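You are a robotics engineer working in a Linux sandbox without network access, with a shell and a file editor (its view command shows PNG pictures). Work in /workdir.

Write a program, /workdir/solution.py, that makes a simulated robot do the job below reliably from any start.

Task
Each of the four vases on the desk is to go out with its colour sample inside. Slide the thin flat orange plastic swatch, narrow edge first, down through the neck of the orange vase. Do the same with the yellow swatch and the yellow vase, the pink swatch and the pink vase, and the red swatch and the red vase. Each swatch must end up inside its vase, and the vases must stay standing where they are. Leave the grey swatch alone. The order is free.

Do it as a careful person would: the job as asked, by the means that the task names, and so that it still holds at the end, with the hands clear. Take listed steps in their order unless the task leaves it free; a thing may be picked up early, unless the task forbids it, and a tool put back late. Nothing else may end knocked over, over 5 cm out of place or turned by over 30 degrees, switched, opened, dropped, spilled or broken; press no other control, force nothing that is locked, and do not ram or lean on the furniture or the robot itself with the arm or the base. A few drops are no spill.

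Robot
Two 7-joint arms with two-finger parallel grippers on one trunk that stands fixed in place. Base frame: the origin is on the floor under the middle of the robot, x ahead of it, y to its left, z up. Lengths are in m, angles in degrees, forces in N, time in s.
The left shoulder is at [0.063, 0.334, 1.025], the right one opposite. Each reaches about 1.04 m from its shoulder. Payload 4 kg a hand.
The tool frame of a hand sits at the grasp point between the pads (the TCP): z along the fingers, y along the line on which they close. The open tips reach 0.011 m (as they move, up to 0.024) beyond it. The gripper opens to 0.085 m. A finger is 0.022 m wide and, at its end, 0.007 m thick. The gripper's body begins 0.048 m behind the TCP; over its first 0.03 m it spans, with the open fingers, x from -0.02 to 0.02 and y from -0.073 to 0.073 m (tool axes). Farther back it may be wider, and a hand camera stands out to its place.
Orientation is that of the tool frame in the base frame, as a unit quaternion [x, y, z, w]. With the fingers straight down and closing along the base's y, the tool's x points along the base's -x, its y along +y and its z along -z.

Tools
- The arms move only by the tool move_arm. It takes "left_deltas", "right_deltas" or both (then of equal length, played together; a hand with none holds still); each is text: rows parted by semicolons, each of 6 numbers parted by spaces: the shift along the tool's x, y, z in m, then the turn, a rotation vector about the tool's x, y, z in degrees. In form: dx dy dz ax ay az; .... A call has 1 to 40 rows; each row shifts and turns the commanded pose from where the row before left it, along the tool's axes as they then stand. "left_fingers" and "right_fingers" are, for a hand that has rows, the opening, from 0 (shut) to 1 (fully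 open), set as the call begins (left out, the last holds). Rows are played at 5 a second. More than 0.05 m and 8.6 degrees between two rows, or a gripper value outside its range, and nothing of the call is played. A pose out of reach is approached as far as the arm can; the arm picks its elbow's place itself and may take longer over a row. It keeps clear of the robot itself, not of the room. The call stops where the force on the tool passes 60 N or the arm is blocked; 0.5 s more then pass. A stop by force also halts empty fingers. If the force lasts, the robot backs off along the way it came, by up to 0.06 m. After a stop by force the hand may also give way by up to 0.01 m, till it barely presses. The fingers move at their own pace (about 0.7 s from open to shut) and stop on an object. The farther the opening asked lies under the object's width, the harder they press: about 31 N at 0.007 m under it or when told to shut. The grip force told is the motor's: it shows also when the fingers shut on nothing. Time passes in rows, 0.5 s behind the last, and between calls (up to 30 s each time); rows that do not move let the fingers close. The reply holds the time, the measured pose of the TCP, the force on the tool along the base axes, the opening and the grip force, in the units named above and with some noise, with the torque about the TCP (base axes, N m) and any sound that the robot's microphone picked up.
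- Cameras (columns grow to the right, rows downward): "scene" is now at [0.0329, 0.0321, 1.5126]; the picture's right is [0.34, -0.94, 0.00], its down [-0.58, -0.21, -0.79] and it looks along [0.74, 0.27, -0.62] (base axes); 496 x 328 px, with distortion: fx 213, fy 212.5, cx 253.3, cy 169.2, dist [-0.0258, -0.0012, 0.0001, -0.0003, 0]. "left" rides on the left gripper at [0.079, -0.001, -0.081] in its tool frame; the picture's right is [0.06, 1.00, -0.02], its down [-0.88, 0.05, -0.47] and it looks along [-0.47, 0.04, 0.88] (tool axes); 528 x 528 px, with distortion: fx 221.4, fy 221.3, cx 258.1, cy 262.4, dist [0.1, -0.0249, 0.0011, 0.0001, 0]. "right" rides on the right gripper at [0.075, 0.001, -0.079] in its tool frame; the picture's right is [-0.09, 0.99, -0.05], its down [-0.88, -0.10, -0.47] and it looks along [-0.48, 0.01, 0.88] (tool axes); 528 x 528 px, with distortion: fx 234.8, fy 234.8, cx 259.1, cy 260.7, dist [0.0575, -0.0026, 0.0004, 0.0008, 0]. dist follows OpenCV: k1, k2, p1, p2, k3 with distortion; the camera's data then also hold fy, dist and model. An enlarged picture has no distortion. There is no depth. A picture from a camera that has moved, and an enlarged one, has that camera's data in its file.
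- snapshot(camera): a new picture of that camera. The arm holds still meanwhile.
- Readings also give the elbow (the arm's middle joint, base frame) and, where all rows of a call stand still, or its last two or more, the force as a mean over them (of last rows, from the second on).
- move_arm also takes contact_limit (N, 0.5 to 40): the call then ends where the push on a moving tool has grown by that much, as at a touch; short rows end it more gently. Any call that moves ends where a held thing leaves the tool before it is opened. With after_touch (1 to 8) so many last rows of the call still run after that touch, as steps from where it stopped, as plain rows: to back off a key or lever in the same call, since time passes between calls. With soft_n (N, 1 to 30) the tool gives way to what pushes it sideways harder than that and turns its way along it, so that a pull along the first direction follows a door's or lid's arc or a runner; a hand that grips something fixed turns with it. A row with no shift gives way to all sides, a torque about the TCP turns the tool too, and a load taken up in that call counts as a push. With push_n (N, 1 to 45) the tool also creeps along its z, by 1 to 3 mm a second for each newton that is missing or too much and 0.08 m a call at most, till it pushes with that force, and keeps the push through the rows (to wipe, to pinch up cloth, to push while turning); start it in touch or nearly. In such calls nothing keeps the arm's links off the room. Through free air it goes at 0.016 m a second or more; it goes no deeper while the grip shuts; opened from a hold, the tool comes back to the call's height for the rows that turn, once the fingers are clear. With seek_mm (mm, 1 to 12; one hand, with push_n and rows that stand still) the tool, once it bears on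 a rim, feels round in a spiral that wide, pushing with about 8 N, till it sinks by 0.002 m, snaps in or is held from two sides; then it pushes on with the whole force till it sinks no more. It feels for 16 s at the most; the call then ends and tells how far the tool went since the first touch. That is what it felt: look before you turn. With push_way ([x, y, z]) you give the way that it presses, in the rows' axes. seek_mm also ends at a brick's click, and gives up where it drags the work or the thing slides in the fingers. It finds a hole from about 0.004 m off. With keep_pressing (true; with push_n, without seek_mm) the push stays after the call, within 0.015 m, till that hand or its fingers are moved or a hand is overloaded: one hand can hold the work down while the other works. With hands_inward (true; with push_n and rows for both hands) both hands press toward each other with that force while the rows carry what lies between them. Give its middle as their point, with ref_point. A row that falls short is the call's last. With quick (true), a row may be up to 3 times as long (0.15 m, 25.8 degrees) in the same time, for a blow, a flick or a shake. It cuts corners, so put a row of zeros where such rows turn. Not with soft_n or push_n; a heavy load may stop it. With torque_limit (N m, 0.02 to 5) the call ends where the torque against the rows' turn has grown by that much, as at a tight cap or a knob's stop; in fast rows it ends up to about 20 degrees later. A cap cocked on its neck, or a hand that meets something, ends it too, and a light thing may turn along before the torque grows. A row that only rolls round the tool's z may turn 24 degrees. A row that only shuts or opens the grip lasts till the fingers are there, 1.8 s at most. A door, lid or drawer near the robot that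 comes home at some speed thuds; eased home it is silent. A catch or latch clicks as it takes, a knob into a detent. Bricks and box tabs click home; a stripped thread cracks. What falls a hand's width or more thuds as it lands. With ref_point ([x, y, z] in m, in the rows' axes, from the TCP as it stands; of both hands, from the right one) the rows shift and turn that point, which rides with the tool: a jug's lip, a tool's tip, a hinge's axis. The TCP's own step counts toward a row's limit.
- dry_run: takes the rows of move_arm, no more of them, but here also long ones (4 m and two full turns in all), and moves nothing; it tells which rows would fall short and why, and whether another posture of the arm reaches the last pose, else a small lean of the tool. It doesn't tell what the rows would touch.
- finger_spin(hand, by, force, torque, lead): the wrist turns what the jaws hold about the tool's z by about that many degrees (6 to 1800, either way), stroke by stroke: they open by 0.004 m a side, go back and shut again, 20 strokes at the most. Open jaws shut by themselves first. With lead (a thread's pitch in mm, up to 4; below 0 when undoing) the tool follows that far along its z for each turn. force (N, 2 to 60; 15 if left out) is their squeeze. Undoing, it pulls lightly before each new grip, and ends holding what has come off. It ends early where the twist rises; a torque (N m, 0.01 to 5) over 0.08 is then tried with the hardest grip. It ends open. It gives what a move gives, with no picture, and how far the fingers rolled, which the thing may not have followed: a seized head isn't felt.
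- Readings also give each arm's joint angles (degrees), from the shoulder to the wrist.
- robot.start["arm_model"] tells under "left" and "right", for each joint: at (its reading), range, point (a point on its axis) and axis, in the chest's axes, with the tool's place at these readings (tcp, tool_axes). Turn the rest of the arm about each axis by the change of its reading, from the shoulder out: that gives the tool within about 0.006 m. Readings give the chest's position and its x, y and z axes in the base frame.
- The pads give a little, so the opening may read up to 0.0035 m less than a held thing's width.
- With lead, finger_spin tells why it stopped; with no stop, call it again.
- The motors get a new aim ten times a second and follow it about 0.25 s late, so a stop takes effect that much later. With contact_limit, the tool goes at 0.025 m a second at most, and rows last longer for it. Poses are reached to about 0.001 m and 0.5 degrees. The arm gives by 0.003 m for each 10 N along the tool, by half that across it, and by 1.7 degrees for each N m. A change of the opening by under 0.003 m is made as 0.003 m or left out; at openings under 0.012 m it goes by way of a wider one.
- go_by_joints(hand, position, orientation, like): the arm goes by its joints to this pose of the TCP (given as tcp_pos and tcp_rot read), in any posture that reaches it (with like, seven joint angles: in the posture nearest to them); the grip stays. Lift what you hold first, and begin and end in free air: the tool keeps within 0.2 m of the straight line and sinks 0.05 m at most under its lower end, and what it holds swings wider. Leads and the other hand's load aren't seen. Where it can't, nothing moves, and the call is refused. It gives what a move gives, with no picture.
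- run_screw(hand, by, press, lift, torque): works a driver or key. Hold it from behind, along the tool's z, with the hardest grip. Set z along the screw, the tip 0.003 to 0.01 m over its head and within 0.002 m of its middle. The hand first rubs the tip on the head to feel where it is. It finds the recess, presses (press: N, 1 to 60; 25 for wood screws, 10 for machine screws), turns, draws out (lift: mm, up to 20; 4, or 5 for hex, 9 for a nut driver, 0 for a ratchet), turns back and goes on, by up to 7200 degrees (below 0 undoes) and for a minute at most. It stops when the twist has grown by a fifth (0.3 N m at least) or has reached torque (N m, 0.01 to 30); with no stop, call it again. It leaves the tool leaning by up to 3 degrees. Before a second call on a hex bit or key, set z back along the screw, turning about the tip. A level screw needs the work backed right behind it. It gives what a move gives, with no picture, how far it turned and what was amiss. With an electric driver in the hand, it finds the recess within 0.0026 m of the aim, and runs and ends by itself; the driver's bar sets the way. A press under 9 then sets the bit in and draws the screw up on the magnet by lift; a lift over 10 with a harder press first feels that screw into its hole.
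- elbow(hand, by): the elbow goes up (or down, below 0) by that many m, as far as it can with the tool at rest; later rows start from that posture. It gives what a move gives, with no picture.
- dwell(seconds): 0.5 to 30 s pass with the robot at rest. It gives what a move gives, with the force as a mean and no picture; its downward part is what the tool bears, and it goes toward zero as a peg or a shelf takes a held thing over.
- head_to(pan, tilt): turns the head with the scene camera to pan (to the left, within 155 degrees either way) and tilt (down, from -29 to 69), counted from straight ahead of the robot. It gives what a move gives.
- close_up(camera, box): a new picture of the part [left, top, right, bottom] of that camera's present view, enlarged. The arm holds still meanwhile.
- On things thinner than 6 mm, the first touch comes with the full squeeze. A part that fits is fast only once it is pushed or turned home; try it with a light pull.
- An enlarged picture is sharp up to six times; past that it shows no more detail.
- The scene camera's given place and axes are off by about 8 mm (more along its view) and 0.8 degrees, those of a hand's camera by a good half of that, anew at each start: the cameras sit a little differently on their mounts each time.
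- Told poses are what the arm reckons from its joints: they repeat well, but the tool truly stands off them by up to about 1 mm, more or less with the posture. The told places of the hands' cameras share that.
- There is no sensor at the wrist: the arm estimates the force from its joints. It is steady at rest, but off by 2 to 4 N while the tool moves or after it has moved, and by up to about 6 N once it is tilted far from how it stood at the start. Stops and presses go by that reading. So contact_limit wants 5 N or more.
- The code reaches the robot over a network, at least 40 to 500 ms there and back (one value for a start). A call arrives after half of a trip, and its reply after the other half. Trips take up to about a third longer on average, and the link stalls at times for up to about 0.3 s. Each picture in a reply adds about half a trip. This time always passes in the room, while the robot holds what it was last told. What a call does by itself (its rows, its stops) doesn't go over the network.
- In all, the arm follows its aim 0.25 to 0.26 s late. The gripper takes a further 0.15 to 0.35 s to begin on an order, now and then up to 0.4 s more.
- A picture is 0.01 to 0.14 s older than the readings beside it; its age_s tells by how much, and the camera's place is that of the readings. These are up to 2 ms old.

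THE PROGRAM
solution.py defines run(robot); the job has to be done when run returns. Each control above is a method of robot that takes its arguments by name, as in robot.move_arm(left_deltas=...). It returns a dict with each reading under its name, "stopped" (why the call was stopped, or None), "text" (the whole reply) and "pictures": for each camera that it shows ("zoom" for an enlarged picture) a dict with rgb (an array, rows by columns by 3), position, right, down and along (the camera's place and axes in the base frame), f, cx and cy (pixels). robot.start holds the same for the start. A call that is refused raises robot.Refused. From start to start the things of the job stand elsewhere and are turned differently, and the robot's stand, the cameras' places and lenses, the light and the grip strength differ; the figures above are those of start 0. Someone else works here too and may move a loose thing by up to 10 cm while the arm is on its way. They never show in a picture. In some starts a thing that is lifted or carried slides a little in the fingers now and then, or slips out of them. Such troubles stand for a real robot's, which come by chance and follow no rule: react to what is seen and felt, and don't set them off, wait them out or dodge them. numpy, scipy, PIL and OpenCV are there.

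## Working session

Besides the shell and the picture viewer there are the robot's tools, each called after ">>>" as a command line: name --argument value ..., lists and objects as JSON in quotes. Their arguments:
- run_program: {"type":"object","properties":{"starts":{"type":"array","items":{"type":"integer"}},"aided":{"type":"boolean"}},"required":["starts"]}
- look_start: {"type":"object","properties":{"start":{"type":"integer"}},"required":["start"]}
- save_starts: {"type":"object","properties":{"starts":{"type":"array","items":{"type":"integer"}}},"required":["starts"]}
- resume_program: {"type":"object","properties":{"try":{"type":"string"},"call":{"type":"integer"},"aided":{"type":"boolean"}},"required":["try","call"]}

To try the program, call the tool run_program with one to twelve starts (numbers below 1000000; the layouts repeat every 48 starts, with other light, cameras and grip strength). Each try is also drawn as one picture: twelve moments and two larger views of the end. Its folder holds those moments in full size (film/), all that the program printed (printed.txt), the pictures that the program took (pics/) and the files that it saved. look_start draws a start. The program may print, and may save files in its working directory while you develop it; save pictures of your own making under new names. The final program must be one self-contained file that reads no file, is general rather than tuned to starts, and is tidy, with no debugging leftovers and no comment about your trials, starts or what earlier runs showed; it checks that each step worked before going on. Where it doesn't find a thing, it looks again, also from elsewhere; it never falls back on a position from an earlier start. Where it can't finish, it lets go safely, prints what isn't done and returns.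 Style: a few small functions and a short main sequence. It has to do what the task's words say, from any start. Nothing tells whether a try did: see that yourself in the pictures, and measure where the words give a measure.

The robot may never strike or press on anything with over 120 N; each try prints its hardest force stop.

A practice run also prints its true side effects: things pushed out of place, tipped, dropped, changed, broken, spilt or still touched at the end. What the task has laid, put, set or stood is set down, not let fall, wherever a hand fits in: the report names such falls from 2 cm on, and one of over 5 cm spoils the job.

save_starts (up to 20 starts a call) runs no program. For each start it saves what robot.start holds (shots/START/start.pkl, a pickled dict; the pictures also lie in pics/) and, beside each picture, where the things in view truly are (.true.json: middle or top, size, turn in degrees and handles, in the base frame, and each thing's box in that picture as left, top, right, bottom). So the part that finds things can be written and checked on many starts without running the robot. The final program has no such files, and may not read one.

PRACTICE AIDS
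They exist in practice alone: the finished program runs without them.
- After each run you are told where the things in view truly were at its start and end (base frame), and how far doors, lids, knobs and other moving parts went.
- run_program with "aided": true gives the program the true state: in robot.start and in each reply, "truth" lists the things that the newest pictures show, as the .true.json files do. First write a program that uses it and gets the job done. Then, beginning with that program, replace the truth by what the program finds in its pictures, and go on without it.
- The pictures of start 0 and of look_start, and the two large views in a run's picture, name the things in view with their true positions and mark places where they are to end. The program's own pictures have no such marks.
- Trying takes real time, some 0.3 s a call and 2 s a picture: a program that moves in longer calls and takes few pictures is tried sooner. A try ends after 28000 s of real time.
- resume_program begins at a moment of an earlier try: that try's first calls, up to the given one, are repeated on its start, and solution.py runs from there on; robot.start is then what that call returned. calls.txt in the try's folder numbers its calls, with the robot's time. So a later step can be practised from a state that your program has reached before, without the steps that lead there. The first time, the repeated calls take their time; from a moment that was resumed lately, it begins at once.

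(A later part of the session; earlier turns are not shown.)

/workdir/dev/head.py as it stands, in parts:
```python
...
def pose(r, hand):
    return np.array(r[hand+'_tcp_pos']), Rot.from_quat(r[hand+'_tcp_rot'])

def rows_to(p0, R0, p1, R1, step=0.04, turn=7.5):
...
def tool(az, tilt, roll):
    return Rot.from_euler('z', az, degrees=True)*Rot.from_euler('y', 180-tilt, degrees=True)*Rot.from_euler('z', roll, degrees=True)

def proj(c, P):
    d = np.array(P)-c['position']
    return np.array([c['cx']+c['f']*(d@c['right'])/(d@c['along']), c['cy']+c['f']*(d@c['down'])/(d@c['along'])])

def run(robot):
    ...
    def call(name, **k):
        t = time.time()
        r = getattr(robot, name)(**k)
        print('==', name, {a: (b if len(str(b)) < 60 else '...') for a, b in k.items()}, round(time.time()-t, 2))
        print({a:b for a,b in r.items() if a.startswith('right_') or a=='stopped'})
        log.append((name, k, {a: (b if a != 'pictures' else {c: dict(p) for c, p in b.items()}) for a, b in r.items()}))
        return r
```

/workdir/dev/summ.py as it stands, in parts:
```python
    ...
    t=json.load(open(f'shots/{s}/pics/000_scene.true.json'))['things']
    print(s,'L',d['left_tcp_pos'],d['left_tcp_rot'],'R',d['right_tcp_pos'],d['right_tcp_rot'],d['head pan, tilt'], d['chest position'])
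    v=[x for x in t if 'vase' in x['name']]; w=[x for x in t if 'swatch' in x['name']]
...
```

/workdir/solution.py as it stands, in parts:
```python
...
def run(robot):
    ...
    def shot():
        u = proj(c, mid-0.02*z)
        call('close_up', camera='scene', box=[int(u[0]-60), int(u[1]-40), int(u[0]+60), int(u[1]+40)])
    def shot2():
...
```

```bash
cd /workdir; cat > dev/geom.py <<'E'
import pickle,numpy as np,cv2
from scipy.spatial.transform import Rotation as Rot
from PIL import Image
log=pickle.load(open('runs/005_start0/log.pkl','rb'))
ims=[];k=0
for n,a,r in log:
    if 'right_tcp_pos' in r: p=np.array(r['right_tcp_pos']);R=Rot.from_quat(r['right_tcp_rot']).as_matrix();w=r['right_grip_width']
    if n=='close_up':
        c=r['pictures']['zoom']; big=a['box'][2]-a['box'][0]>100
        ax=0 if abs(R[:,0]@c['along'])<.5 else 1
        res=0.0005 if big else 0.00033
        zs=np.arange(-0.34,0.05,res) if big else np.arange(-0.09,0.04,res); xs=np.arange(0.11,-0.11,-res) if big else np.arange(0.08,-0.08,-res)
        Z,X=np.meshgrid(zs,xs)
        P=p+Z[...,None]*R[:,2]+X[...,None]*R[:,ax]-c['position']
        u=c['cx']+c['f']*(P@c['right'])/(P@c['along']);v=c['cy']+c['f']*(P@c['down'])/(P@c['along'])
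        im=cv2.remap(c['rgb'],u.astype('f4'),v.astype('f4'),cv2.INTER_CUBIC)
        im=(255*(im/255.)**0.6).astype('u1')
        for g in np.arange(-0.34,0.12,0.02):
            i=int(round((g-zs[0])/res)); j=int(round((xs[0]-g)/res))
            col=(255,0,0) if abs(g)<1e-6 else (0,200,0)
            if 0<=i<im.shape[1]: im[::3,i]=col; cv2.putText(im,f'{g*100:.0f}',(i,12),0,0.35,(0,0,255))
            if 0<=j<im.shape[0]: im[j,::3]=col; cv2.putText(im,f'{g*100:.0f}',(0,j),0,0.35,(0,0,255))
        cv2.putText(im,f'{"xy"[ax]} w={w}',(40,30),0,0.5,(255,255,0))
        ims.append((big,im))
A=np.hstack([i for b,i in ims if b]); S=[i for b,i in ims if not b]; B=np.hstack([S[0],S[1],S[2],S[4]])
W=max(A.shape[1],B.shape[1]); pad=lambda i:np.pad(i,((0,0),(0,W-i.shape[1]),(0,0)))
Image.fromarray(np.vstack([pad(A),pad(B)])).save('dev/a.png')
E
python3 dev/geom.py; cat runs/005_start0/calls.txt | head -5
```

```text
1 1.7 s head_to
2 1.8 s snapshot
3 14.9 s go_by_joints
4 14.9 s close_up
5 16.6 s move_arm
```

View /workdir/dev/a.png

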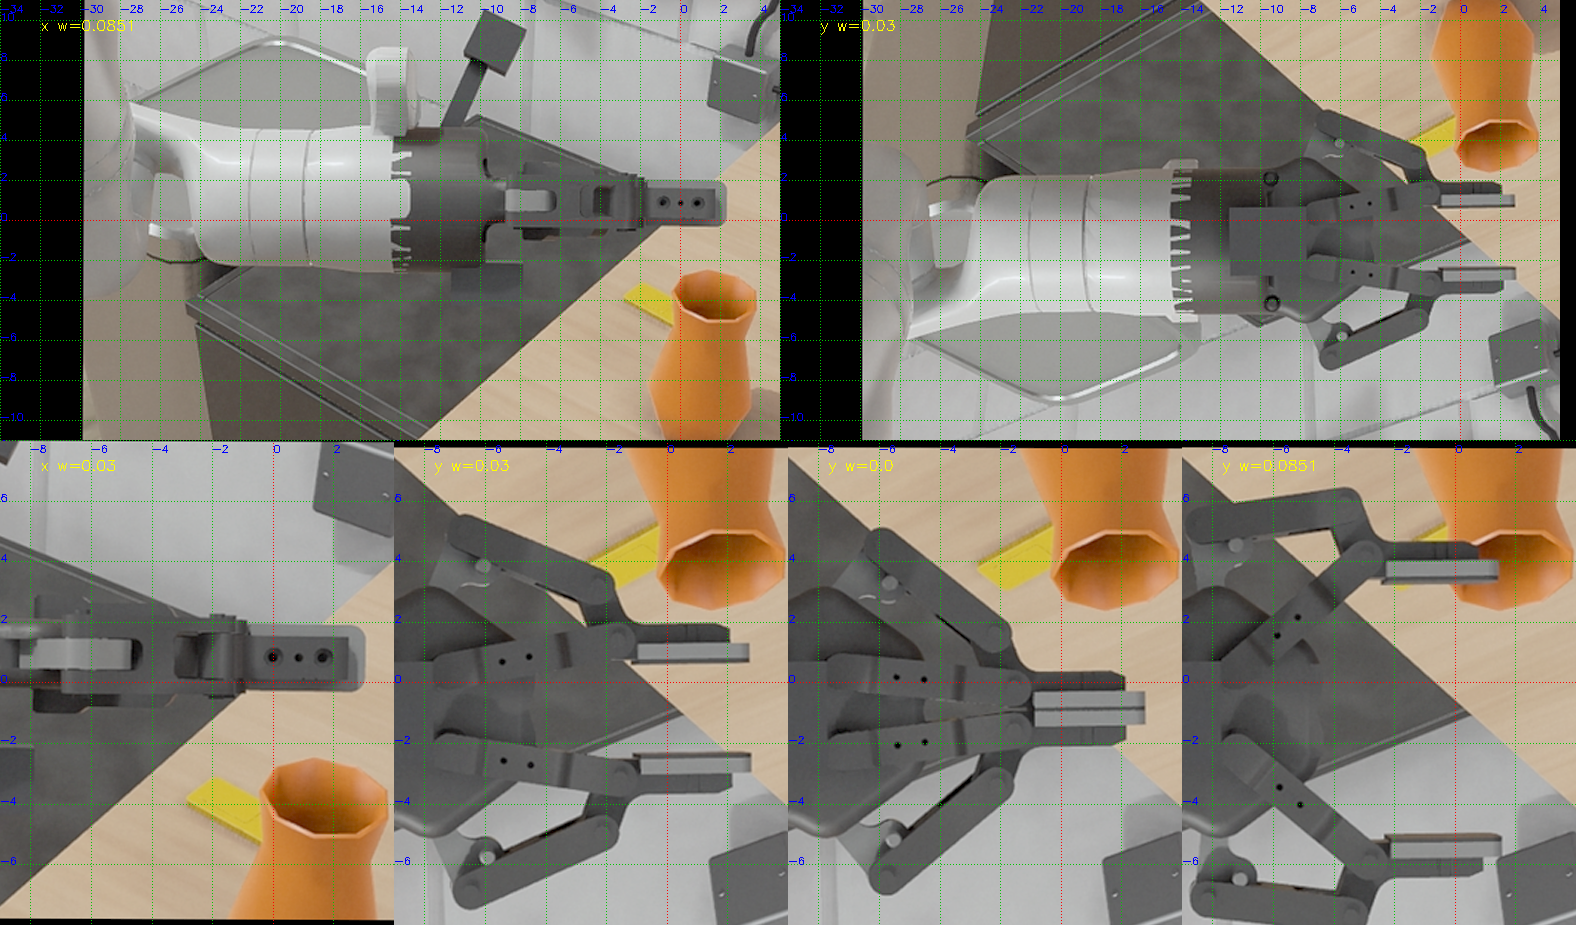

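```bash
cd /workdir; cat dev/head.py > solution.py; cat >> solution.py <<'E'
    st = {'r': r}
    def go(P, R1, step=0.04, **k):
        p, R = pose(st['r'], 'right')
        st['r'] = call('move_arm', right_deltas=rows_to(p, R, np.array(P), R1, step), **k)
        p, R = pose(st['r'], 'right')
        print('   err', np.round((p-P)*1000, 1), np.round(np.degrees((R*R1.inv()).as_rotvec()), 2), [l for l in st['r']['text'].split('\n') if not l.startswith(('left', 'right_', 'chest', 'head'))])
    def tipz(w): return -0.0328+np.sqrt(0.0572**2-(w/2-0.0052)**2)
    go([0.6, -0.15, 1.0], tool(0, 15, -90))
    go([0.78, -0.134, 0.9], tool(-2, 35, -179), right_fingers=0.55)
    call('snapshot', camera='right')
    c = np.array([0.834, -0.134, 0.689]); u = np.array([np.cos(np.radians(-2)), np.sin(np.radians(-2)), 0])
    G = tool(-2, 35, 180)
    corner = np.array([-0.011, 0, tipz(0.027)])
    g = c-u*(0.032-0.009)
    P = g-G.apply(corner)
    go(P+[0, 0, 0.03], G)
    call('snapshot', camera='right')
    go(P-[0, 0, 0.01], G, step=0.002, contact_limit=5)
    p, R = pose(st['r'], 'right')
    go(P+[0, 0, 0.0005], G)
    go(P+[0, 0, 0.0005], G, right_fingers=0.2)
    call('snapshot', camera='right')
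    go(P+[0, 0, 0.03], G, step=0.01)
    go([0.78, -0.15, 0.92], G)
    call('snapshot', camera='right')
    go([0.74, -0.2, 0.92], tool(5, 45, -90))
    I = tool(7, 55, 0)
    v = np.array([0.695, -0.254, 0.807])
    end = G.inv().apply(c+u*0.032+[0, 0, 0.002]-P)
    Q = v-I.apply(end)
    go(Q+[0, 0, 0.02], I)
    call('snapshot', camera='right')
    s = call('snapshot', camera='scene')
    uu = proj(s['pictures']['scene'], v)
    call('close_up', camera='scene', box=[int(uu[0]-40), int(uu[1]-27), int(uu[0]+40), int(uu[1]+27)])
    go(Q-[0, 0, 0.032], I, step=0.008)
    call('snapshot', camera='right')
    go(Q-[0, 0, 0.032], I, right_fingers=0.45)
    call('snapshot', camera='right')
    go(Q+[0, 0, 0.05], I)
    go([0.68, -0.25, 0.92], tool(5, 35, -90), right_fingers=1)
    go([0.66, -0.254, 0.86], tool(5, 25, -179))
    call('snapshot', camera='right')
    pickle.dump(log, open('log.pkl', 'wb'))
E
```

```text
(no output)
```

>>> run_program --starts '[17]' --aided true

```text
start 17: the program crashed; ended at 6 s after 6 calls; force stops 0; side effects: none; picture: runs/006_start17/film.png
truly, at the start (base frame, m): colour swatch middle [0.834, -0.134, 0.691], turned -2.0 degrees; printed vase middle [0.695, -0.254, 0.748], turned 69.0 degrees; colour swatch middle [0.818, -0.228, 0.691], turned 45.0 degrees; printed vase middle [0.625, -0.027, 0.748], turned 23.0 degrees; colour swatch middle [0.831, 0.334, 0.694], turned -156.0 degrees; printed vase middle [0.665, 0.23, 0.748], turned 166.0 degrees; colour swatch middle [0.807, 0.417, 0.694], turned 33.0 degrees; printed vase middle [0.675, 0.384, 0.748], turned 106.0 degrees
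truly, at the end (base frame, m): colour swatch middle [0.834, -0.134, 0.691], turned -2.0 degrees; printed vase middle [0.695, -0.254, 0.748], turned 69.0 degrees; colour swatch middle [0.818, -0.228, 0.691], turned 45.0 degrees; printed vase middle [0.625, -0.027, 0.748], turned 23.0 degrees; colour swatch middle [0.831, 0.334, 0.694], turned -156.0 degrees; printed vase middle [0.665, 0.23, 0.748], turned 166.0 degrees; colour swatch middle [0.807, 0.417, 0.694], turned 33.0 degrees; printed vase middle [0.675, 0.384, 0.748], turned 106.0 degrees
egrees)', "right joints allow a turn about the tool's z of: [350.0, 0.0]"]
== move_arm {'right_deltas': '...', 'right_fingers': 0.55} 1.32
{'stopped': None, 'right_tcp_pos': [0.5789, -0.1487, 1.01], 'right_tcp_rot': [-0.534, 0.839, -0.072, 0.072], 'right_force': [0.1, -0.5, -0.7], 'right_torque': [0.09, -0.01, 0.0], 'right_grip_width': 0.0474, 'right_finger_force': 0.1, 'right_joint angles': [-8.2, 72.3, -116.0, 76.7, 90.1, 117.5, 175.2], 'right_elbow': [0.453, -0.4008, 1.158]}
   err [-201.1  -14.7  110. ] [  43.45   11.92 -103.67] ['time: 4.4', 'right hand out of reach, approached as far as the arm can: row 1 (row 1: joint 6, 7 at its end (1 is at the shoulder); short by 0.014 m and 7.0 degrees)', "right joints allow a turn about the tool's z of: [350.0, 0.0]"]
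== snapshot {'camera': 'right'} 0.82
{'stopped': None}
== move_arm {'right_deltas': '...'} 0.92
{'stopped': None, 'right_tcp_pos': [0.5789, -0.1487, 1.01], 'right_tcp_rot': [-0.534, 0.839, -0.072, 0.072], 'right_force': [0.1, -0.6, -0.4], 'right_torque': [0.11, -0.02, 0.0], 'right_grip_width': 0.0474, 'right_finger_force': 0.1, 'right_joint angles': [-8.2, 72.3, -116.0, 76.7, 90.1, 117.5, 175.2], 'right_elbow': [0.453, -0.4008, 1.158]}
   err [-227.5  -15.7  265.2] [  43.85   11.73 -104.58] ['time: 5.4', 'right hand out of reach, approached as far as the arm can: row 1 (row 1: joint 6, 7 at its end (1 is at the shoulder); short by 0.022 m and 7.0 degrees)', "right joints allow a turn about the tool's z of: [350.0, 0.0]"]
== snapshot {'camera': 'right'} 0.87
{'stopped': None}
Traceback (most recent call last):
  File "solution.py", line 52, in run
    go(P-[0, 0, 0.01], G, step=0.002, contact_limit=5)
    ~~^^^^^^^^^^^^^^^^^^^^^^^^^^^^^^^^^^^^^^^^^^^^^^^^
  File "solution.py", line 38, in go
    st['r'] = call('move_arm', right_deltas=rows_to(p, R, np.array(P), R1, step), **k)
              ~~~~^^^^^^^^^^^^^^^^^^^^^^^^^^^^^^^^^^^^^^^^^^^^^^^^^^^^^^^^^^^^^^^^^^^^
  File "solution.py", line 30, in call
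    r = getattr(robot, name)(**k)
Refused: deltas must be text of numbers, spaces and semicolons
```

```bash
cd /workdir; cat > dev/col0.py <<'E'
import pickle,json,numpy as np,cv2
from PIL import Image
def proj(c,P):
    d=np.atleast_2d(P)-c['position']; R=np.array([c['right'],c['down'],c['along']])
    K=np.array([[c['f'],0,c['cx']],[0,c.get('fy',c['f']),c['cy']],[0,0,1]])
    return cv2.projectPoints(d@R.T,np.zeros(3),np.zeros(3),K,np.array(c.get('dist',np.zeros(5))))[0][:,0]
ims=[]
for s in range(36):
    d=pickle.load(open(f'shots/{s}/start.pkl','rb'))
    t=json.load(open(f'shots/{s}/pics/000_scene.true.json'))['things']
    P=d['pictures']
    if s<24: print(s,np.round(d['left_joint angles']).astype(int),np.round(d['right_joint angles']).astype(int),len({tuple(x['size']) for x in t}),[(round(P[k]['f']),P[k]['model'][0],P[k]['rgb'].shape[0]) for k in ('left','right')], np.round(P['left']['position']-d['left_tcp_pos'],3),np.round(P['left']['along'],2))
    c=P['left']; z=t[0]['foot_top_z'][0]
    X,Y=np.meshgrid(np.arange(1.3,0.4,-0.005),np.arange(1.0,-0.65,-0.005),indexing='ij')
    c=P['scene']
    uv=proj(c,np.c_[X.ravel(),Y.ravel(),np.full(X.size,z)]).reshape(*X.shape,2).astype('f4')
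    im=cv2.remap(c['rgb'],uv[...,0],uv[...,1],cv2.INTER_LINEAR)
    im[::20,::2]=(0,255,0); im[::2,::20]=(0,255,0); im[:,200]=(255,0,0); im[60]=(255,0,0)
    ims.append(im)
sel=[2,4,10,11,12,13,15,16,18,20,23,28]
Image.fromarray(np.vstack([np.hstack([ims[k] for k in sel[3*i:3*i+3]]) for i in range(4)])).resize((1485,1080),Image.LANCZOS).save('dev/a.png')
E
python3 dev/col0.py
```

```text
0 [ 34   1   6  72   0 107 151] [ -13   24   34   64  -13   95 -137] 2 [(221, 'r', 528), (235, 'r', 528)] [-0.077 -0.001  0.081] [ 0.47  0.05 -0.88]
1 [ 31  -1   3  80   0 101 152] [ -25    5   10   84   -1   92 -144] 2 [(273, 'r', 528), (253, 'r', 528)] [-0.079  0.003  0.079] [ 0.49 -0.04 -0.87]
2 [  5  18 -31  72   9  92 145] [ -3  16 -38  75  10  92 147] 2 [(227, 'r', 528), (289, 'r', 528)] [-0.08   0.005  0.076] [ 0.49 -0.03 -0.87]
3 [-10   4 -27  86   2  90 164] [ -19   23   27   70  -10   89 -136] 2 [(273, 'r', 528), (264, 'r', 528)] [-0.083  0.004  0.079] [ 0.51 -0.03 -0.86]
4 [-21  19 -60  81  16  90 142] [-10  15 -41  88  10  80 148] 2 [(266, 'r', 528), (260, 'r', 528)] [-0.074 -0.006  0.079] [ 0.36 -0.02 -0.93]
5 [  8  20 -31  76  10  87 142] [ -49    5   -1   82    0   93 -132] 2 [(255, 'r', 528), (244, 'r', 528)] [-0.082 -0.001  0.079] [ 0.36 -0.04 -0.93]
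6 [ 36  -1   8  80   0 101 152] [ -40    5    2   86    0   90 -138] 2 [(277, 'r', 528), (252, 'r', 528)] [-0.078  0.006  0.077] [ 0.37 -0.03 -0.93]
7 [-18  19 -58  81  16  88 141] [ -35    4    8   90   -1   85 -137] 2 [(253, 'r', 528), (294, 'r', 528)] [-0.08  -0.005  0.08 ] [ 0.41  0.05 -0.91]
8 [ 36   9  -1  73   0  98 143] [ -48    5   -1   93    0   82 -134] 2 [(242, 'r', 528), (231, 'r', 528)] [-0.084 -0.005  0.081] [ 0.45 -0.03 -0.89]
9 [ 24   0  -4  81   0  99 151] [ -15    5   25   81   -2   95 -141] 2 [(262, 'r', 528), (266, 'r', 528)] [-0.076 -0.003  0.08 ] [ 0.37  0.04 -0.93]
10 [-12  26 -44  78  18  83 149] [-28  30 -66  80  27  87 144] 2 [(289, 'r', 528), (274, 'r', 528)] [-0.079 -0.001  0.078] [ 0.45  0.03 -0.89]
11 [-32  35 -74  85  33  85 138] [ -4  13 -34  81   7  88 150] 2 [(275, 'r', 528), (250, 'r', 528)] [-0.075  0.001  0.079] [ 0.39 -0.01 -0.92]
12 [-15  14 -47  81  10  89 149] [ -49    5   -3   91    0   84 -134] 2 [(243, 'r', 528), (237, 'r', 528)] [-0.074 -0.003  0.077] [ 0.39  0.03 -0.92]
13 [ 35  10  -3  77   0  93 142] [ -47    5    0   82    0   93 -133] 2 [(224, 'r', 528), (275, 'r', 528)] [-0.08   0.004  0.081] [ 0.38 -0.03 -0.92]
14 [ 65  -4  36  76   3 108 151] [ -28    5    8   82   -1   93 -144] 2 [(259, 'r', 528), (278, 'r', 528)] [-0.083 -0.003  0.079] [ 0.41 -0.05 -0.91]
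15 [ -6  14 -38  79   8  90 150] [-25  12 -53  80   9  93 152] 2 [(286, 'r', 528), (279, 'r', 528)] [-0.082 -0.006  0.077] [ 0.37  0.06 -0.93]
16 [ 39   0  10  75   0 105 151] [ -37    5    6   90    0   85 -137] 2 [(274, 'r', 528), (265, 'r', 528)] [-0.081 -0.002  0.079] [ 0.4   0.05 -0.92]
17 [  37   31   66   81  -28   86 -152] [  1  32 -38  72  19  82 143] 2 [(249, 'r', 528), (260, 'r', 528)] [-0.079 -0.002  0.08 ] [ 0.48 -0.02 -0.88]
18 [  4  14 -27  79   6  88 150] [ -46    5    0   90    0   85 -134] 2 [(276, 'r', 528), (274, 'r', 528)] [-0.075 -0.001  0.081] [ 0.41  0.05 -0.91]
19 [ -7  14 -16  89   4  78 171] [ -13   24   34   73  -13   87 -135] 2 [(262, 'r', 528), (250, 'r', 528)] [-0.083 -0.003  0.077] [ 0.35  0.04 -0.93]
20 [-16  10 -41  87   6  85 155] [ -26    5   12   92   -1   84 -142] 2 [(292, 'r', 528), (240, 'r', 528)] [-0.082 -0.002  0.081] [ 0.37  0.02 -0.93]
21 [ 12  17 -21  82   6  82 148] [ -4  14 -34  76   8  92 150] 2 [(246, 'r', 528), (253, 'r', 528)] [-0.076  0.006  0.081] [ 0.46  0.05 -0.89]
22 [ 28  -2   1  82   0  99 152] [  4  20 -35  76  11  88 142] 2 [(239, 'r', 528), (254, 'r', 528)] [-0.072 -0.005  0.077] [ 0.5   0.04 -0.86]
23 [  9  20 -29  77  10  85 142] [ -46    5    0   88    0   87 -133] 2 [(244, 'r', 528), (271, 'r', 528)] [-0.077 -0.002  0.079] [ 0.43  0.05 -0.9 ]
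```

View /workdir/dev/a.png

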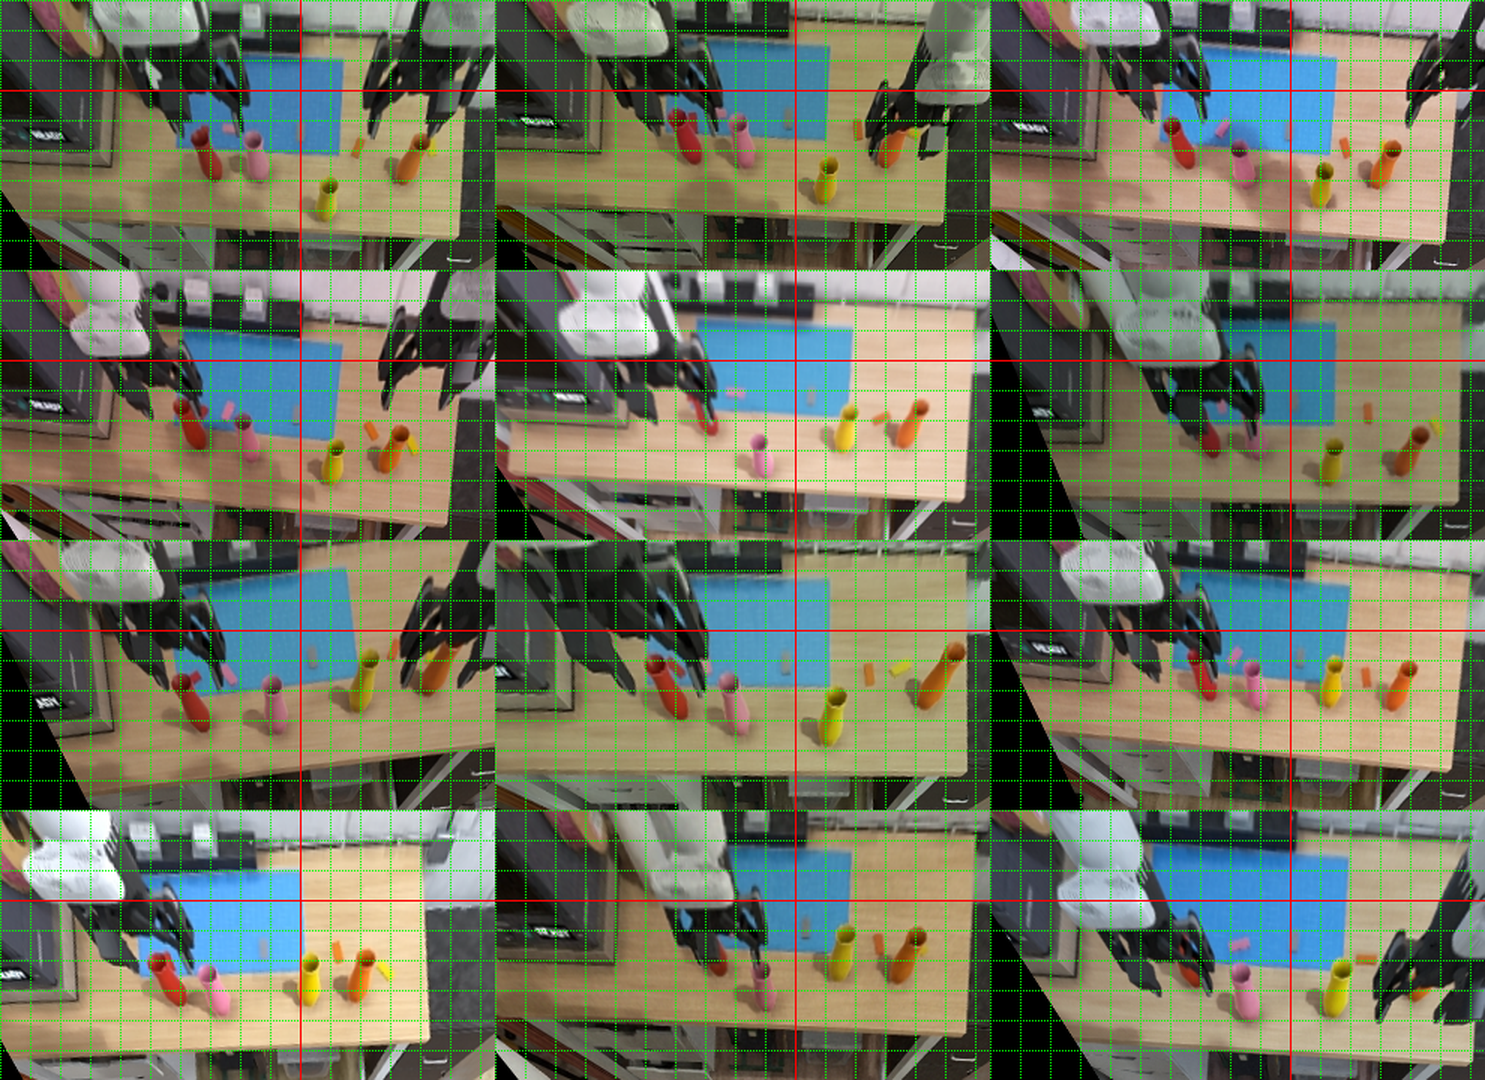

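```bash
cd /workdir; cat > dev/kin.py <<'E'
import numpy as np
from scipy.spatial.transform import Rotation
UP = np.array([0.0, 0.0, 1.0])
def turn(axes, *angles):
    a = np.stack(np.broadcast_arrays(*angles), -1).astype(float)
    return Rotation.from_euler(axes, a.reshape(-1, len(axes)), degrees=True).as_matrix().reshape(*a.shape[:-1], 3, 3)
def unit(v): return v/np.linalg.norm(v, axis=-1, keepdims=True)
def tool_axes(heading, tilt, roll=0): return turn('ZYZ', heading, 180-np.asarray(tilt), 180+np.asarray(roll))
def tip_z(w): return np.sqrt(0.0572**2-(w/2-0.0052)**2)-0.0328
def wrap(a): return (a+180) % 360-180
class Kin:
    def __init__(self, start, hand):
        m = start['arm_model'][hand]; pt = np.array(m['point'])
        self.shoulder = np.array([*pt[0, :2], pt[1, 2]])+start['chest position']
        self.upper, self.fore, self.hand = (np.linalg.norm(b-a) for a, b in ((pt[1], pt[3]), (pt[3], pt[5]), (pt[5], m['tcp'])))
        s = 1 if hand == 'left' else -1
        self.sign = np.array([-s, 1, s, 1, s, 1, s]); self.range = np.array(m['range'])
    def fk(self, q):
        q = (np.asarray(q)*self.sign).T
        A = turn('ZYZ', *q[:3]); B = A@turn('Y', q[3]); R = B@turn('ZYZ', q[4], q[5], q[6]+180)
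        elbow = self.shoulder+self.upper*A[..., 2]
        return elbow+self.fore*B[..., 2]+self.hand*R[..., 2], R, elbow
    def ik(self, p, R, swivel=0):
        v = p-self.hand*R[:, 2]-self.shoulder; d = np.linalg.norm(v); v = v/d
        a = np.arccos(np.clip((self.upper**2+d*d-self.fore**2)/(2*self.upper*d), -1, 0.9999))
        side = unit(np.cross(UP, v)); s = np.radians(swivel)
        out = np.cos(s)*np.cross(v, side)+np.sin(s)*side
        z = np.cos(a)*v+np.sin(a)*out; y = np.cross(out, v)
        A = np.c_[np.cross(y, z), y, z]
        q4 = np.degrees(np.arccos(unit(v*d-self.upper*z)@z))
        qa = Rotation.from_matrix(A).as_euler('ZYZ', degrees=True)
        if abs(qa[0]) > 110: qa = wrap(qa*[1, -1, 1]+[180, 0, 180])
        qb = Rotation.from_matrix((A@turn('Y', q4)).T@R).as_euler('ZYZ', degrees=True)+[0, 0, 180]
        return [wrap(np.r_[qa, q4, w])*self.sign for w in (qb, qb*[1, -1, 1]+[180, 0, 180])], d
def hand_balls(w):
    t, h = tip_z(w), w/2
    finger = [(-0.0075, h+0.0035, t-0.0035, 0.005), (0.0075, h+0.0035, t-0.0035, 0.005), (0, h+0.005, t-0.018, 0.012),
              (0, h+0.007, t-0.03, 0.013), (0, h+0.014, t-0.05, 0.022), (0, h/2+0.032, -0.05, 0.022), (0, 0.046+0.15*h, -0.07, 0.022)]
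    body = [(0, 0, -0.07, 0.033), *((0, 0, z, 0.041) for z in np.arange(-0.1, -0.26, -0.025)), (0, 0, -0.28, 0.052), (0, 0, -0.31, 0.06),
            (-0.03, 0, -0.093, 0.022), (-0.03, 0, -0.11, 0.022), (0.08, 0, -0.096, 0.027), *((0.058, y, -0.148, 0.025) for y in (-0.03, 0, 0.03))]
    return np.array([*finger, *(np.array(finger)*[1, -1, 1, 1]), *body])
E
cat > dev/feas.py <<'E'
import sys,pickle,json; sys.path.insert(0,'dev')
from kin import *
PH=np.array([0,.04,.11,.13]); PR=np.array([.025,.04,.0245,.029])
def vase_gap(P,r,V,z,sc):
    h=np.linspace(0,.13,14); rr=np.interp(h,PH,PR)*sc; h=h*sc+z
    rad=np.linalg.norm(P[:,None,:2]-V,axis=-1).min(1)
    return (np.hypot(np.maximum(rad[:,None]-rr,0),P[:,2:]-h).min(1)-r).min()
def best(k,c,yaw,V,z,sc,mode):
    L,W=.07*sc,.03*sc; out=(-1,None)
    if mode=='direct': C=[(yaw+e,t,-L/2+.01,W+.016) for e in (0,180) for t in range(15,56,5)]
    if mode=='width': C=[(yaw+e,t,s,W+.016) for e in (0,180) for t in range(-25,61,5) for s in (-L/2+.01,0,L/2-.01)]
    if mode=='length': C=[(yaw+e,t,0,min(.085,L+.014)) for e in (90,270) for t in range(-25,61,5)]
    for hd,t,s,w in C:
        R=tool_axes(hd,t); u=turn('Z',hd)[:,0]
        p=c+u*s-R@[-.011*np.sign(t),0,tip_z(w)]
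        q,d=k.ik(p,R)
        if d>.730: continue
        B=hand_balls(w); P=B[:,:3]@R.T+p
        g=vase_gap(P,B[:,3],V,z,sc)
        if g>out[0]: out=(round(g,3),int(wrap(hd)),t)
    return out
if __name__=='__main__':
  rng=np.random.default_rng(0); st=[]
  for s in range(36):
    d=pickle.load(open(f'shots/{s}/start.pkl','rb'))
    t=json.load(open(f'shots/{s}/pics/000_scene.true.json'))['things']
    K={h:Kin(d,h) for h in ('left','right')}
    if s<2:
        for h in K:
            p,R,e=K[h].fk(d[h+'_joint angles']); print(p-d[h+'_tcp_pos'],Rotation.from_matrix(R).as_quat(),K[h].upper,K[h].fore,K[h].hand,np.round(K[h].ik(p,R)[0]))
    v=[x for x in t if 'vase' in x['name']]; V=np.array([x['centre'][:2] for x in v]); z=v[0]['foot_top_z'][0]; sc=v[0]['size'][2]/.13
    for x in t:
        if 'swatch' in x['name']:
            c=np.array([*x['centre'][:2],x['foot_top_z'][0]]); k=K['left' if c[1]>0.05 else 'right']
            b=best(k,c,x['yaw'],V,z,sc,'direct')
            if b[0]<.01: print(s,c,x['yaw'],b,best(k,c,x['yaw'],V,z,sc,'width'),best(k,c,x['yaw'],V,z,sc,'length'))
            for pert in (0,1):
              for i in range(4):
                a=rng.uniform(0,6.28); c2=c+pert*rng.uniform(.03,.1)*np.array([np.cos(a),np.sin(a),0]); y=rng.uniform(0,180)
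                if np.linalg.norm(V-c2[:2],axis=1).min()<.065*sc: continue
                st.append([pert]+[best(k,c2,y,V,z,sc,m)[0]>.008 for m in ('direct','width','length')])
  st=np.array(st)
  for pert in (0,1):
    a=st[st[:,0]==pert]; print(pert,len(a),a[:,1].mean(),a[:,1:3].any(1).mean(),a[:,1:].any(1).mean())
E
time python3 dev/feas.py | sed 's/np.float64//g'
```

```text
[-0.00054752  0.00170598 -0.00011075] [-6.17330172e-04  9.99996495e-01  1.41250439e-03 -2.15241734e-03] 0.4207995484788452 0.3144276546361659 0.30950253633855734 [[  29.    1.    0.   72.    0.  107.  151.]
 [  29.    1.    0.   72. -180. -107.  -29.]]
[-0.00647254  0.00287408  0.00253549] [-5.54671799e-04  9.99999461e-01 -1.86607956e-04 -8.57406392e-04] 0.4208431061571521 0.3144332043534843 0.30950003231017603 [[ -32.   22.   -0.   64.    0.   94. -148.]
 [ -32.   22.   -0.   64. -180.  -94.   32.]]
0 [ 0.832 -0.062  0.797] -54.0 (-1, None) (-1, None) ((0.107), 36, 20)
0 [ 0.859 -0.34   0.797] 102.0 (-1, None) (-1, None) ((0.045), 12, 20)
[0.00038768 0.00136326 0.00036468] [ 2.48725838e-06  9.99999563e-01 -7.20461304e-04  5.96120970e-04] 0.420748891858315 0.31451160550924023 0.3095005492725336 [[  28.   -1.    0.   80.   -0.  101.  152.]
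 [  28.   -1.    0.   80.  180. -101.  -28.]]
[-0.00221051 -0.00077937  0.00026843] [-1.34186485e-03  9.99997191e-01 -1.87318761e-03  5.55531912e-04] 0.4207235077815358 0.3144395013353125 0.30950171243468105 [[ -34.    5.   -0.   84.    0.   91. -145.]
 [ -34.    5.   -0.   84. -180.  -91.   35.]]
1 [ 0.767 -0.282  0.807] -141.0 ((0.004), 39, 15) ((0.058), 39, 5) ((0.044), -51, 5)
1 [0.809 0.389 0.81 ] -83.0 (-1, None) (-1, None) ((0.092), 7, 10)
2 [0.879 0.215 0.713] -99.0 (-1, None) (-1, None) ((0.054), -9, 20)
4 [0.886 0.252 0.696] 86.0 (-1, None) (-1, None) ((0.047), -4, 25)
4 [0.855 0.33  0.696] -177.0 ((-0.015), 3, 15) ((0.019), 3, 20) (-1, None)
5 [ 0.801 -0.421  0.71 ] 36.0 ((-0.001), 36, 15) ((0.032), 36, 15) ((0.031), -54, 10)
5 [0.883 0.265 0.713] -17.0 ((-0.015), -17, 15) ((0.014), -17, 25) (-1, None)
6 [ 0.774 -0.354  0.798] 17.0 ((-0.005), 17, 15) ((0.049), 17, 10) ((0.014), -73, 5)
6 [0.815 0.388 0.801] -101.0 (-1, None) (-1, None) ((0.049), -11, 10)
8 [ 0.813 -0.406  0.774] -101.0 (-1, None) (-1, None) ((0.044), -11, 10)
9 [ 0.913 -0.183  0.797] -40.0 ((-0.023), -40, 45) ((-0.023), -40, 45) ((0.042), 50, 40)
9 [0.881 0.33  0.8  ] 95.0 (-1, None) (-1, None) ((0.129), 5, 20)
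10 [ 0.774 -0.306  0.692] 1.0 ((-0.01), 1, 15) ((0.044), 1, 5) ((0.006), 91, 30)
11 [ 0.77  -0.24   0.695] -152.0 ((0.009), 28, 15) ((0.074), 28, 5) ((0.023), 118, -5)
11 [0.825 0.334 0.698] 147.0 ((-0.009), -33, 15) ((0.019), -33, 15) ((-0.004), -123, -15)
12 [ 0.836 -0.413  0.692] -45.0 ((-0.0), -45, 15) ((0.027), -45, 20) ((0.007), -135, -20)
12 [0.904 0.212 0.695] 88.0 (-1, None) (-1, None) ((0.043), -2, 25)
12 [0.887 0.345 0.695] 80.0 (-1, None) (-1, None) ((0.022), -10, 20)
14 [ 0.794 -0.332  0.812] -36.0 ((-0.014), -36, 15) ((0.047), -36, 10) ((0.022), 54, 60)
14 [0.808 0.496 0.815] -111.0 ((-0.009), 69, 50) ((0.006), 69, 25) ((0.006), -21, 15)
15 [ 0.898 -0.428  0.769] -6.0 ((-0.022), -6, 20) ((0.002), -6, 30) (-1, None)
18 [ 0.837 -0.374  0.69 ] 14.0 ((-0.003), 14, 15) ((0.023), 14, 15) (-1, None)
18 [0.9   0.183 0.693] -35.0 ((0.002), -35, 25) ((0.02), -35, 35) (-1, None)
19 [ 0.749 -0.124  0.725] 66.0 ((-0.019), 66, 15) ((0.046), 66, 5) ((0.009), -24, 60)
19 [ 0.791 -0.223  0.725] 77.0 ((-0.003), 77, 55) ((-0.0), 77, 60) ((-0.003), -13, 5)
20 [0.792 0.422 0.71 ] 21.0 ((-0.002), 21, 15) ((0.056), 21, 10) ((0.012), 111, -10)
21 [ 0.776 -0.458  0.713] 78.0 (-1, None) ((0.057), -102, 5) ((0.039), -12, 5)
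22 [0.812 0.492 0.745] 14.0 ((0.003), 14, 15) ((0.053), 14, 15) (-1, None)
23 [ 0.847 -0.278  0.71 ] 9.0 ((0.009), 9, 15) ((0.038), 9, 20) (-1, None)
23 [0.874 0.316 0.713] -106.0 (-1, None) (-1, None) ((0.022), -16, 20)
24 [ 0.748 -0.42   0.807] -156.0 ((-0.001), 24, 15) ((0.064), 24, 0) ((0.01), 114, -5)
25 [0.872 0.403 0.784] 83.0 (-1, None) (-1, None) ((0.03), -7, 20)
27 [ 0.864 -0.297  0.742] -54.0 ((-0.021), -54, 30) ((-0.009), -54, 35) ((-0.002), -144, -20)
28 [ 0.824 -0.262  0.823] 88.0 (-1, None) (-1, None) ((0.091), -2, 15)
28 [0.872 0.164 0.827] 104.0 (-1, None) (-1, None) ((0.067), 14, 25)
28 [0.891 0.376 0.827] 72.0 (-1, None) (-1, None) ((0.039), -18, 25)
29 [0.881 0.405 0.785] -60.0 (-1, None) (-1, None) ((0.016), 30, 25)
31 [ 0.804 -0.277  0.796] 99.0 (-1, None) (-1, None) ((0.027), 9, 10)
31 [0.781 0.377 0.799] 96.0 (-1, None) ((0.054), -84, 10) ((0.057), 6, 5)
32 [ 0.765 -0.374  0.701] -38.0 ((-0.014), -38, 15) ((0.041), -38, 0) ((-0.006), 52, 5)
33 [ 0.873 -0.149  0.717] -90.0 (-1, None) (-1, None) ((0.062), 0, 25)
33 [ 0.891 -0.287  0.717] 79.0 (-1, None) (-1, None) ((0.03), -11, 25)
33 [0.818 0.446 0.72 ] -90.0 (-1, None) (-1, None) ((0.045), 0, 10)
34 [ 0.877 -0.21   0.701] 79.0 (-1, None) (-1, None) ((-0.004), -11, 25)
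35 [ 0.777 -0.347  0.709] 117.0 ((-0.014), -63, 15) ((0.037), -63, 0) ((0.004), 27, 5)
0 536 0.5988805970149254 0.7444029850746269 0.9626865671641791
1 503 0.5228628230616302 0.6918489065606361 0.9324055666003976
real	1m33.697s
user	1m33.461s
sys	0m0.157s
```

```bash
cd /workdir; cat > dev/rec.py <<'E'

# ---- DEV RECORDER
import pickle as _pickle, time as _time
class _Rec:
    def __init__(s, robot):
        s.r = robot; s.start = robot.start; s.Refused = robot.Refused; s.log = [('start', {}, s.plain(robot.start))]
    def plain(s, r):
        return {a: (b if a != 'pictures' else {c: dict(p) for c, p in b.items()}) for a, b in r.items()}
    def __getattr__(s, name):
        def f(**k):
            try:
                r = getattr(s.r, name)(**k)
            except s.Refused as e:
                print('REFUSED', name, k, e); raise
            s.log.append((name, k, s.plain(r)))
            hand = k.get('hand') or ('left' if 'left_deltas' in k else 'right' if 'right_deltas' in k else None)
            if hand and 'time' in r:
                extra = [l for l in r['text'].split('\n') if not l.startswith(('left_', 'right_', 'chest', 'head', 'time')) and 'joints allow' not in l]
                print(f'  #{len(s.log)-1} t={r["time"]} {name} {hand[0]}', r[hand+'_tcp_pos'], np.round(r[hand+'_joint angles']).astype(int), 'w', r[hand+'_grip_width'], 'F', r[hand+'_force'],
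                      ('like', np.round(k['like']).astype(int).tolist()) if 'like' in k else '', r['stopped'] or '', extra or '')
            return r
        return f
_run = run
def run(robot):
    rec = _Rec(robot)
    try:
        _run(rec)
    finally:
        _pickle.dump(rec.log, open('log.pkl', 'wb'))
        print(('.'+' '*99+'\n')*25)
E
cat dev/kin.py > solution.py; cat >> solution.py <<'E'
def run(robot):
    st = {'r': robot.start}
    K = {h: Kin(robot.start, h) for h in ('left', 'right')}
    def swing(h, p, R):
        q0 = np.array(st['r'][h+'_joint angles'])
        qs = [q for s in (0, -25, 25) for q in K[h].ik(np.array(p), R, s)[0] if abs(q[6]) < 160 and abs(q[4]) < 160]
        q = min(qs, key=lambda q: np.abs(q-q0).max()+abs(q[2])+0.8*abs(q[4]))
        st['r'] = robot.go_by_joints(hand=h, position=list(map(float, p)), orientation=Rotation.from_matrix(R).as_quat().tolist(), like=q.tolist())
    def go(h, p1, R1, step=0.04, **k):
        p0 = np.array(st['r'][h+'_tcp_pos']); R = Rotation.from_quat(st['r'][h+'_tcp_rot'])
        rv = (R.inv()*Rotation.from_matrix(R1)).as_rotvec()
        n = max(1, int(np.ceil(max(np.linalg.norm(p1-p0)/step, np.degrees(np.linalg.norm(rv))/7.5))))
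        out = []
        for i in range(n):
            out.append(' '.join(f'{v:.5f}' for v in [*R.inv().apply((p1-p0)/n), *np.degrees(rv/n)])); R = R*Rotation.from_rotvec(rv/n)
        st['r'] = robot.move_arm(**{h+'_deltas': '; '.join(out)}, **k)
        print('     err', np.round((st['r'][h+'_tcp_pos']-p1)*1000, 1), np.round((Rotation.from_quat(st['r'][h+'_tcp_rot'])*Rotation.from_matrix(R1).inv()).as_rotvec(degrees=True), 2))
    T = robot.start['truth']
    V = np.array([t['centre'] for t in T if 'vase' in t['name']]); z = [t for t in T if 'vase' in t['name']][0]['foot_top_z'][0]
    def zoom(c, P, a):
        d = np.array(P)-c['position']; u = np.array([c['cx']+c['f']*(d@c['right'])/(d@c['along']), c['cy']+c['f']*(d@c['down'])/(d@c['along'])])
        robot.close_up(camera='scene', box=[int(u[0]-a), int(u[1]-a*.66), int(u[0]+a), int(u[1]+a*.66)])
    robot.head_to(pan=0, tilt=45)
    for h, s in (('right', -1), ('left', 1)):
        swing(h, [0.52, 0.3*s, 1.17], tool_axes(-15*s, 45))
    c = robot.snapshot(camera='scene')['pictures']['scene']
    zoom(c, c['position']+c['along'], 0.66*c['f'])
    for h in K: robot.snapshot(camera=h)
    for h, s, C in (('left', 1, V[2:].mean(0)), ('right', -1, V[:2].mean(0))):
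        C = np.array([C[0], C[1], z])
        for off, hd, tilt, roll in (((0.12, 0.02, 0.31), 25, 25, -50), ((0.0, 0, 0.29), 0, 35, 0), ((0.12, -0.02, 0.31), -25, 25, 50)):
            swing(h, C+off+[0, 0.05*s, 0], tool_axes(hd, tilt, roll)); robot.snapshot(camera=h)
        if h == 'left': swing(h, [0.52, 0.3*s, 1.17], tool_axes(-15*s, 45))
    if abs(z-0.689) > 0.0005: return
    h = 'right'
    cc = np.array([0.834, -0.134, 0.689]); u = turn('Z', -2)[:, 0]
    G = tool_axes(-2, 35)
    P = cc-u*(0.032-0.010)-G@[-0.011, 0, tip_z(0.027)]
    swing(h, P+[-0.02, 0, 0.17], G); robot.snapshot(camera=h)
    go(h, P+[0, 0, 0.03], G, right_fingers=0.55); robot.snapshot(camera=h)
    go(h, P+[0, 0, 0.008], G)
    go(h, P-[0, 0, 0.01], G, step=0.0015, contact_limit=5)
    go(h, P+[0, 0, 0.0005], G)
    go(h, P+[0, 0, 0.0005], G, right_fingers=0.2); robot.snapshot(camera=h)
    go(h, P+[0, 0, 0.0005], G)
    go(h, P+[-0.02, 0, 0.2], G); robot.snapshot(camera=h)
    I = tool_axes(35, 55, 180)
    v = np.array([0.695, -0.254, 0.807])
    Q = v-I@G.T@(cc+u*0.032+[0, 0, 0.002]-P)
    swing(h, Q+[0, 0, 0.05], I); robot.snapshot(camera=h)
    go(h, Q+[0, 0, 0.01], I); robot.snapshot(camera=h); zoom(c, v, 40)
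    go(h, Q-[0, 0, 0.032], I, step=0.004, contact_limit=6); robot.snapshot(camera=h); zoom(c, v, 40)
    go(h, Q-[0, 0, 0.032], I, right_fingers=0.45); robot.snapshot(camera=h)
    go(h, Q+[0, 0, 0.05], I)
    swing(h, [0.68, -0.254, 0.88], tool_axes(5, 30)); robot.snapshot(camera=h)
    robot.close_up(camera=h, box=[176, 176, 352, 352])
E
cat dev/rec.py >> solution.py
```

```text
(no output)
```

>>> run_program --starts '[17]' --aided true

```text
start 17: the program ran to its end; ended at 87 s after 46 calls; force stops 0; side effects: none; picture: runs/007_start17/film.png
truly, at the start (base frame, m): colour swatch middle [0.834, -0.134, 0.691], turned -2.0 degrees; printed vase middle [0.695, -0.254, 0.748], turned 69.0 degrees; colour swatch middle [0.818, -0.228, 0.691], turned 45.0 degrees; printed vase middle [0.625, -0.027, 0.748], turned 23.0 degrees; colour swatch middle [0.831, 0.334, 0.694], turned -156.0 degrees; printed vase middle [0.665, 0.23, 0.748], turned 166.0 degrees; colour swatch middle [0.807, 0.417, 0.694], turned 33.0 degrees; printed vase middle [0.675, 0.384, 0.748], turned 106.0 degrees
truly, at the end (base frame, m): colour swatch middle [0.684, -0.255, 0.724], turned 40.0 degrees; printed vase middle [0.695, -0.255, 0.748], turned 69.0 degrees; colour swatch middle [0.818, -0.228, 0.691], turned 45.0 degrees; printed vase middle [0.625, -0.027, 0.748], turned 23.0 degrees; colour swatch middle [0.831, 0.334, 0.694], turned -156.0 degrees; printed vase middle [0.665, 0.23, 0.748], turned 166.0 degrees; colour swatch middle [0.807, 0.417, 0.694], turned 33.0 degrees; printed vase middle [0.675, 0.384, 0.748], turned 106.0 degrees; colour swatch middle [0.852, 0.11, 0.694], turned 3.0 degrees
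                                                                          
.                                                                                                   
.                                                                                                   
.                                                                                                   
.                                                                                                   
.                                                                                                   
.                                                                                                   
.                                                                                                   
.                                                                                                   
.                                                                                                   
.                                                                                                   
.                                                                                                   
.                                                                                                   
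.                                                                                                   
.                                                                                                   
.                                                                                                   
.                                                                                                   
.                                                                                                   
.                                                                                                   
.                                                                                                   
.                                                                                                   
.                                                                                                   
.                                                                                                   
.                                                                                                   
.
```

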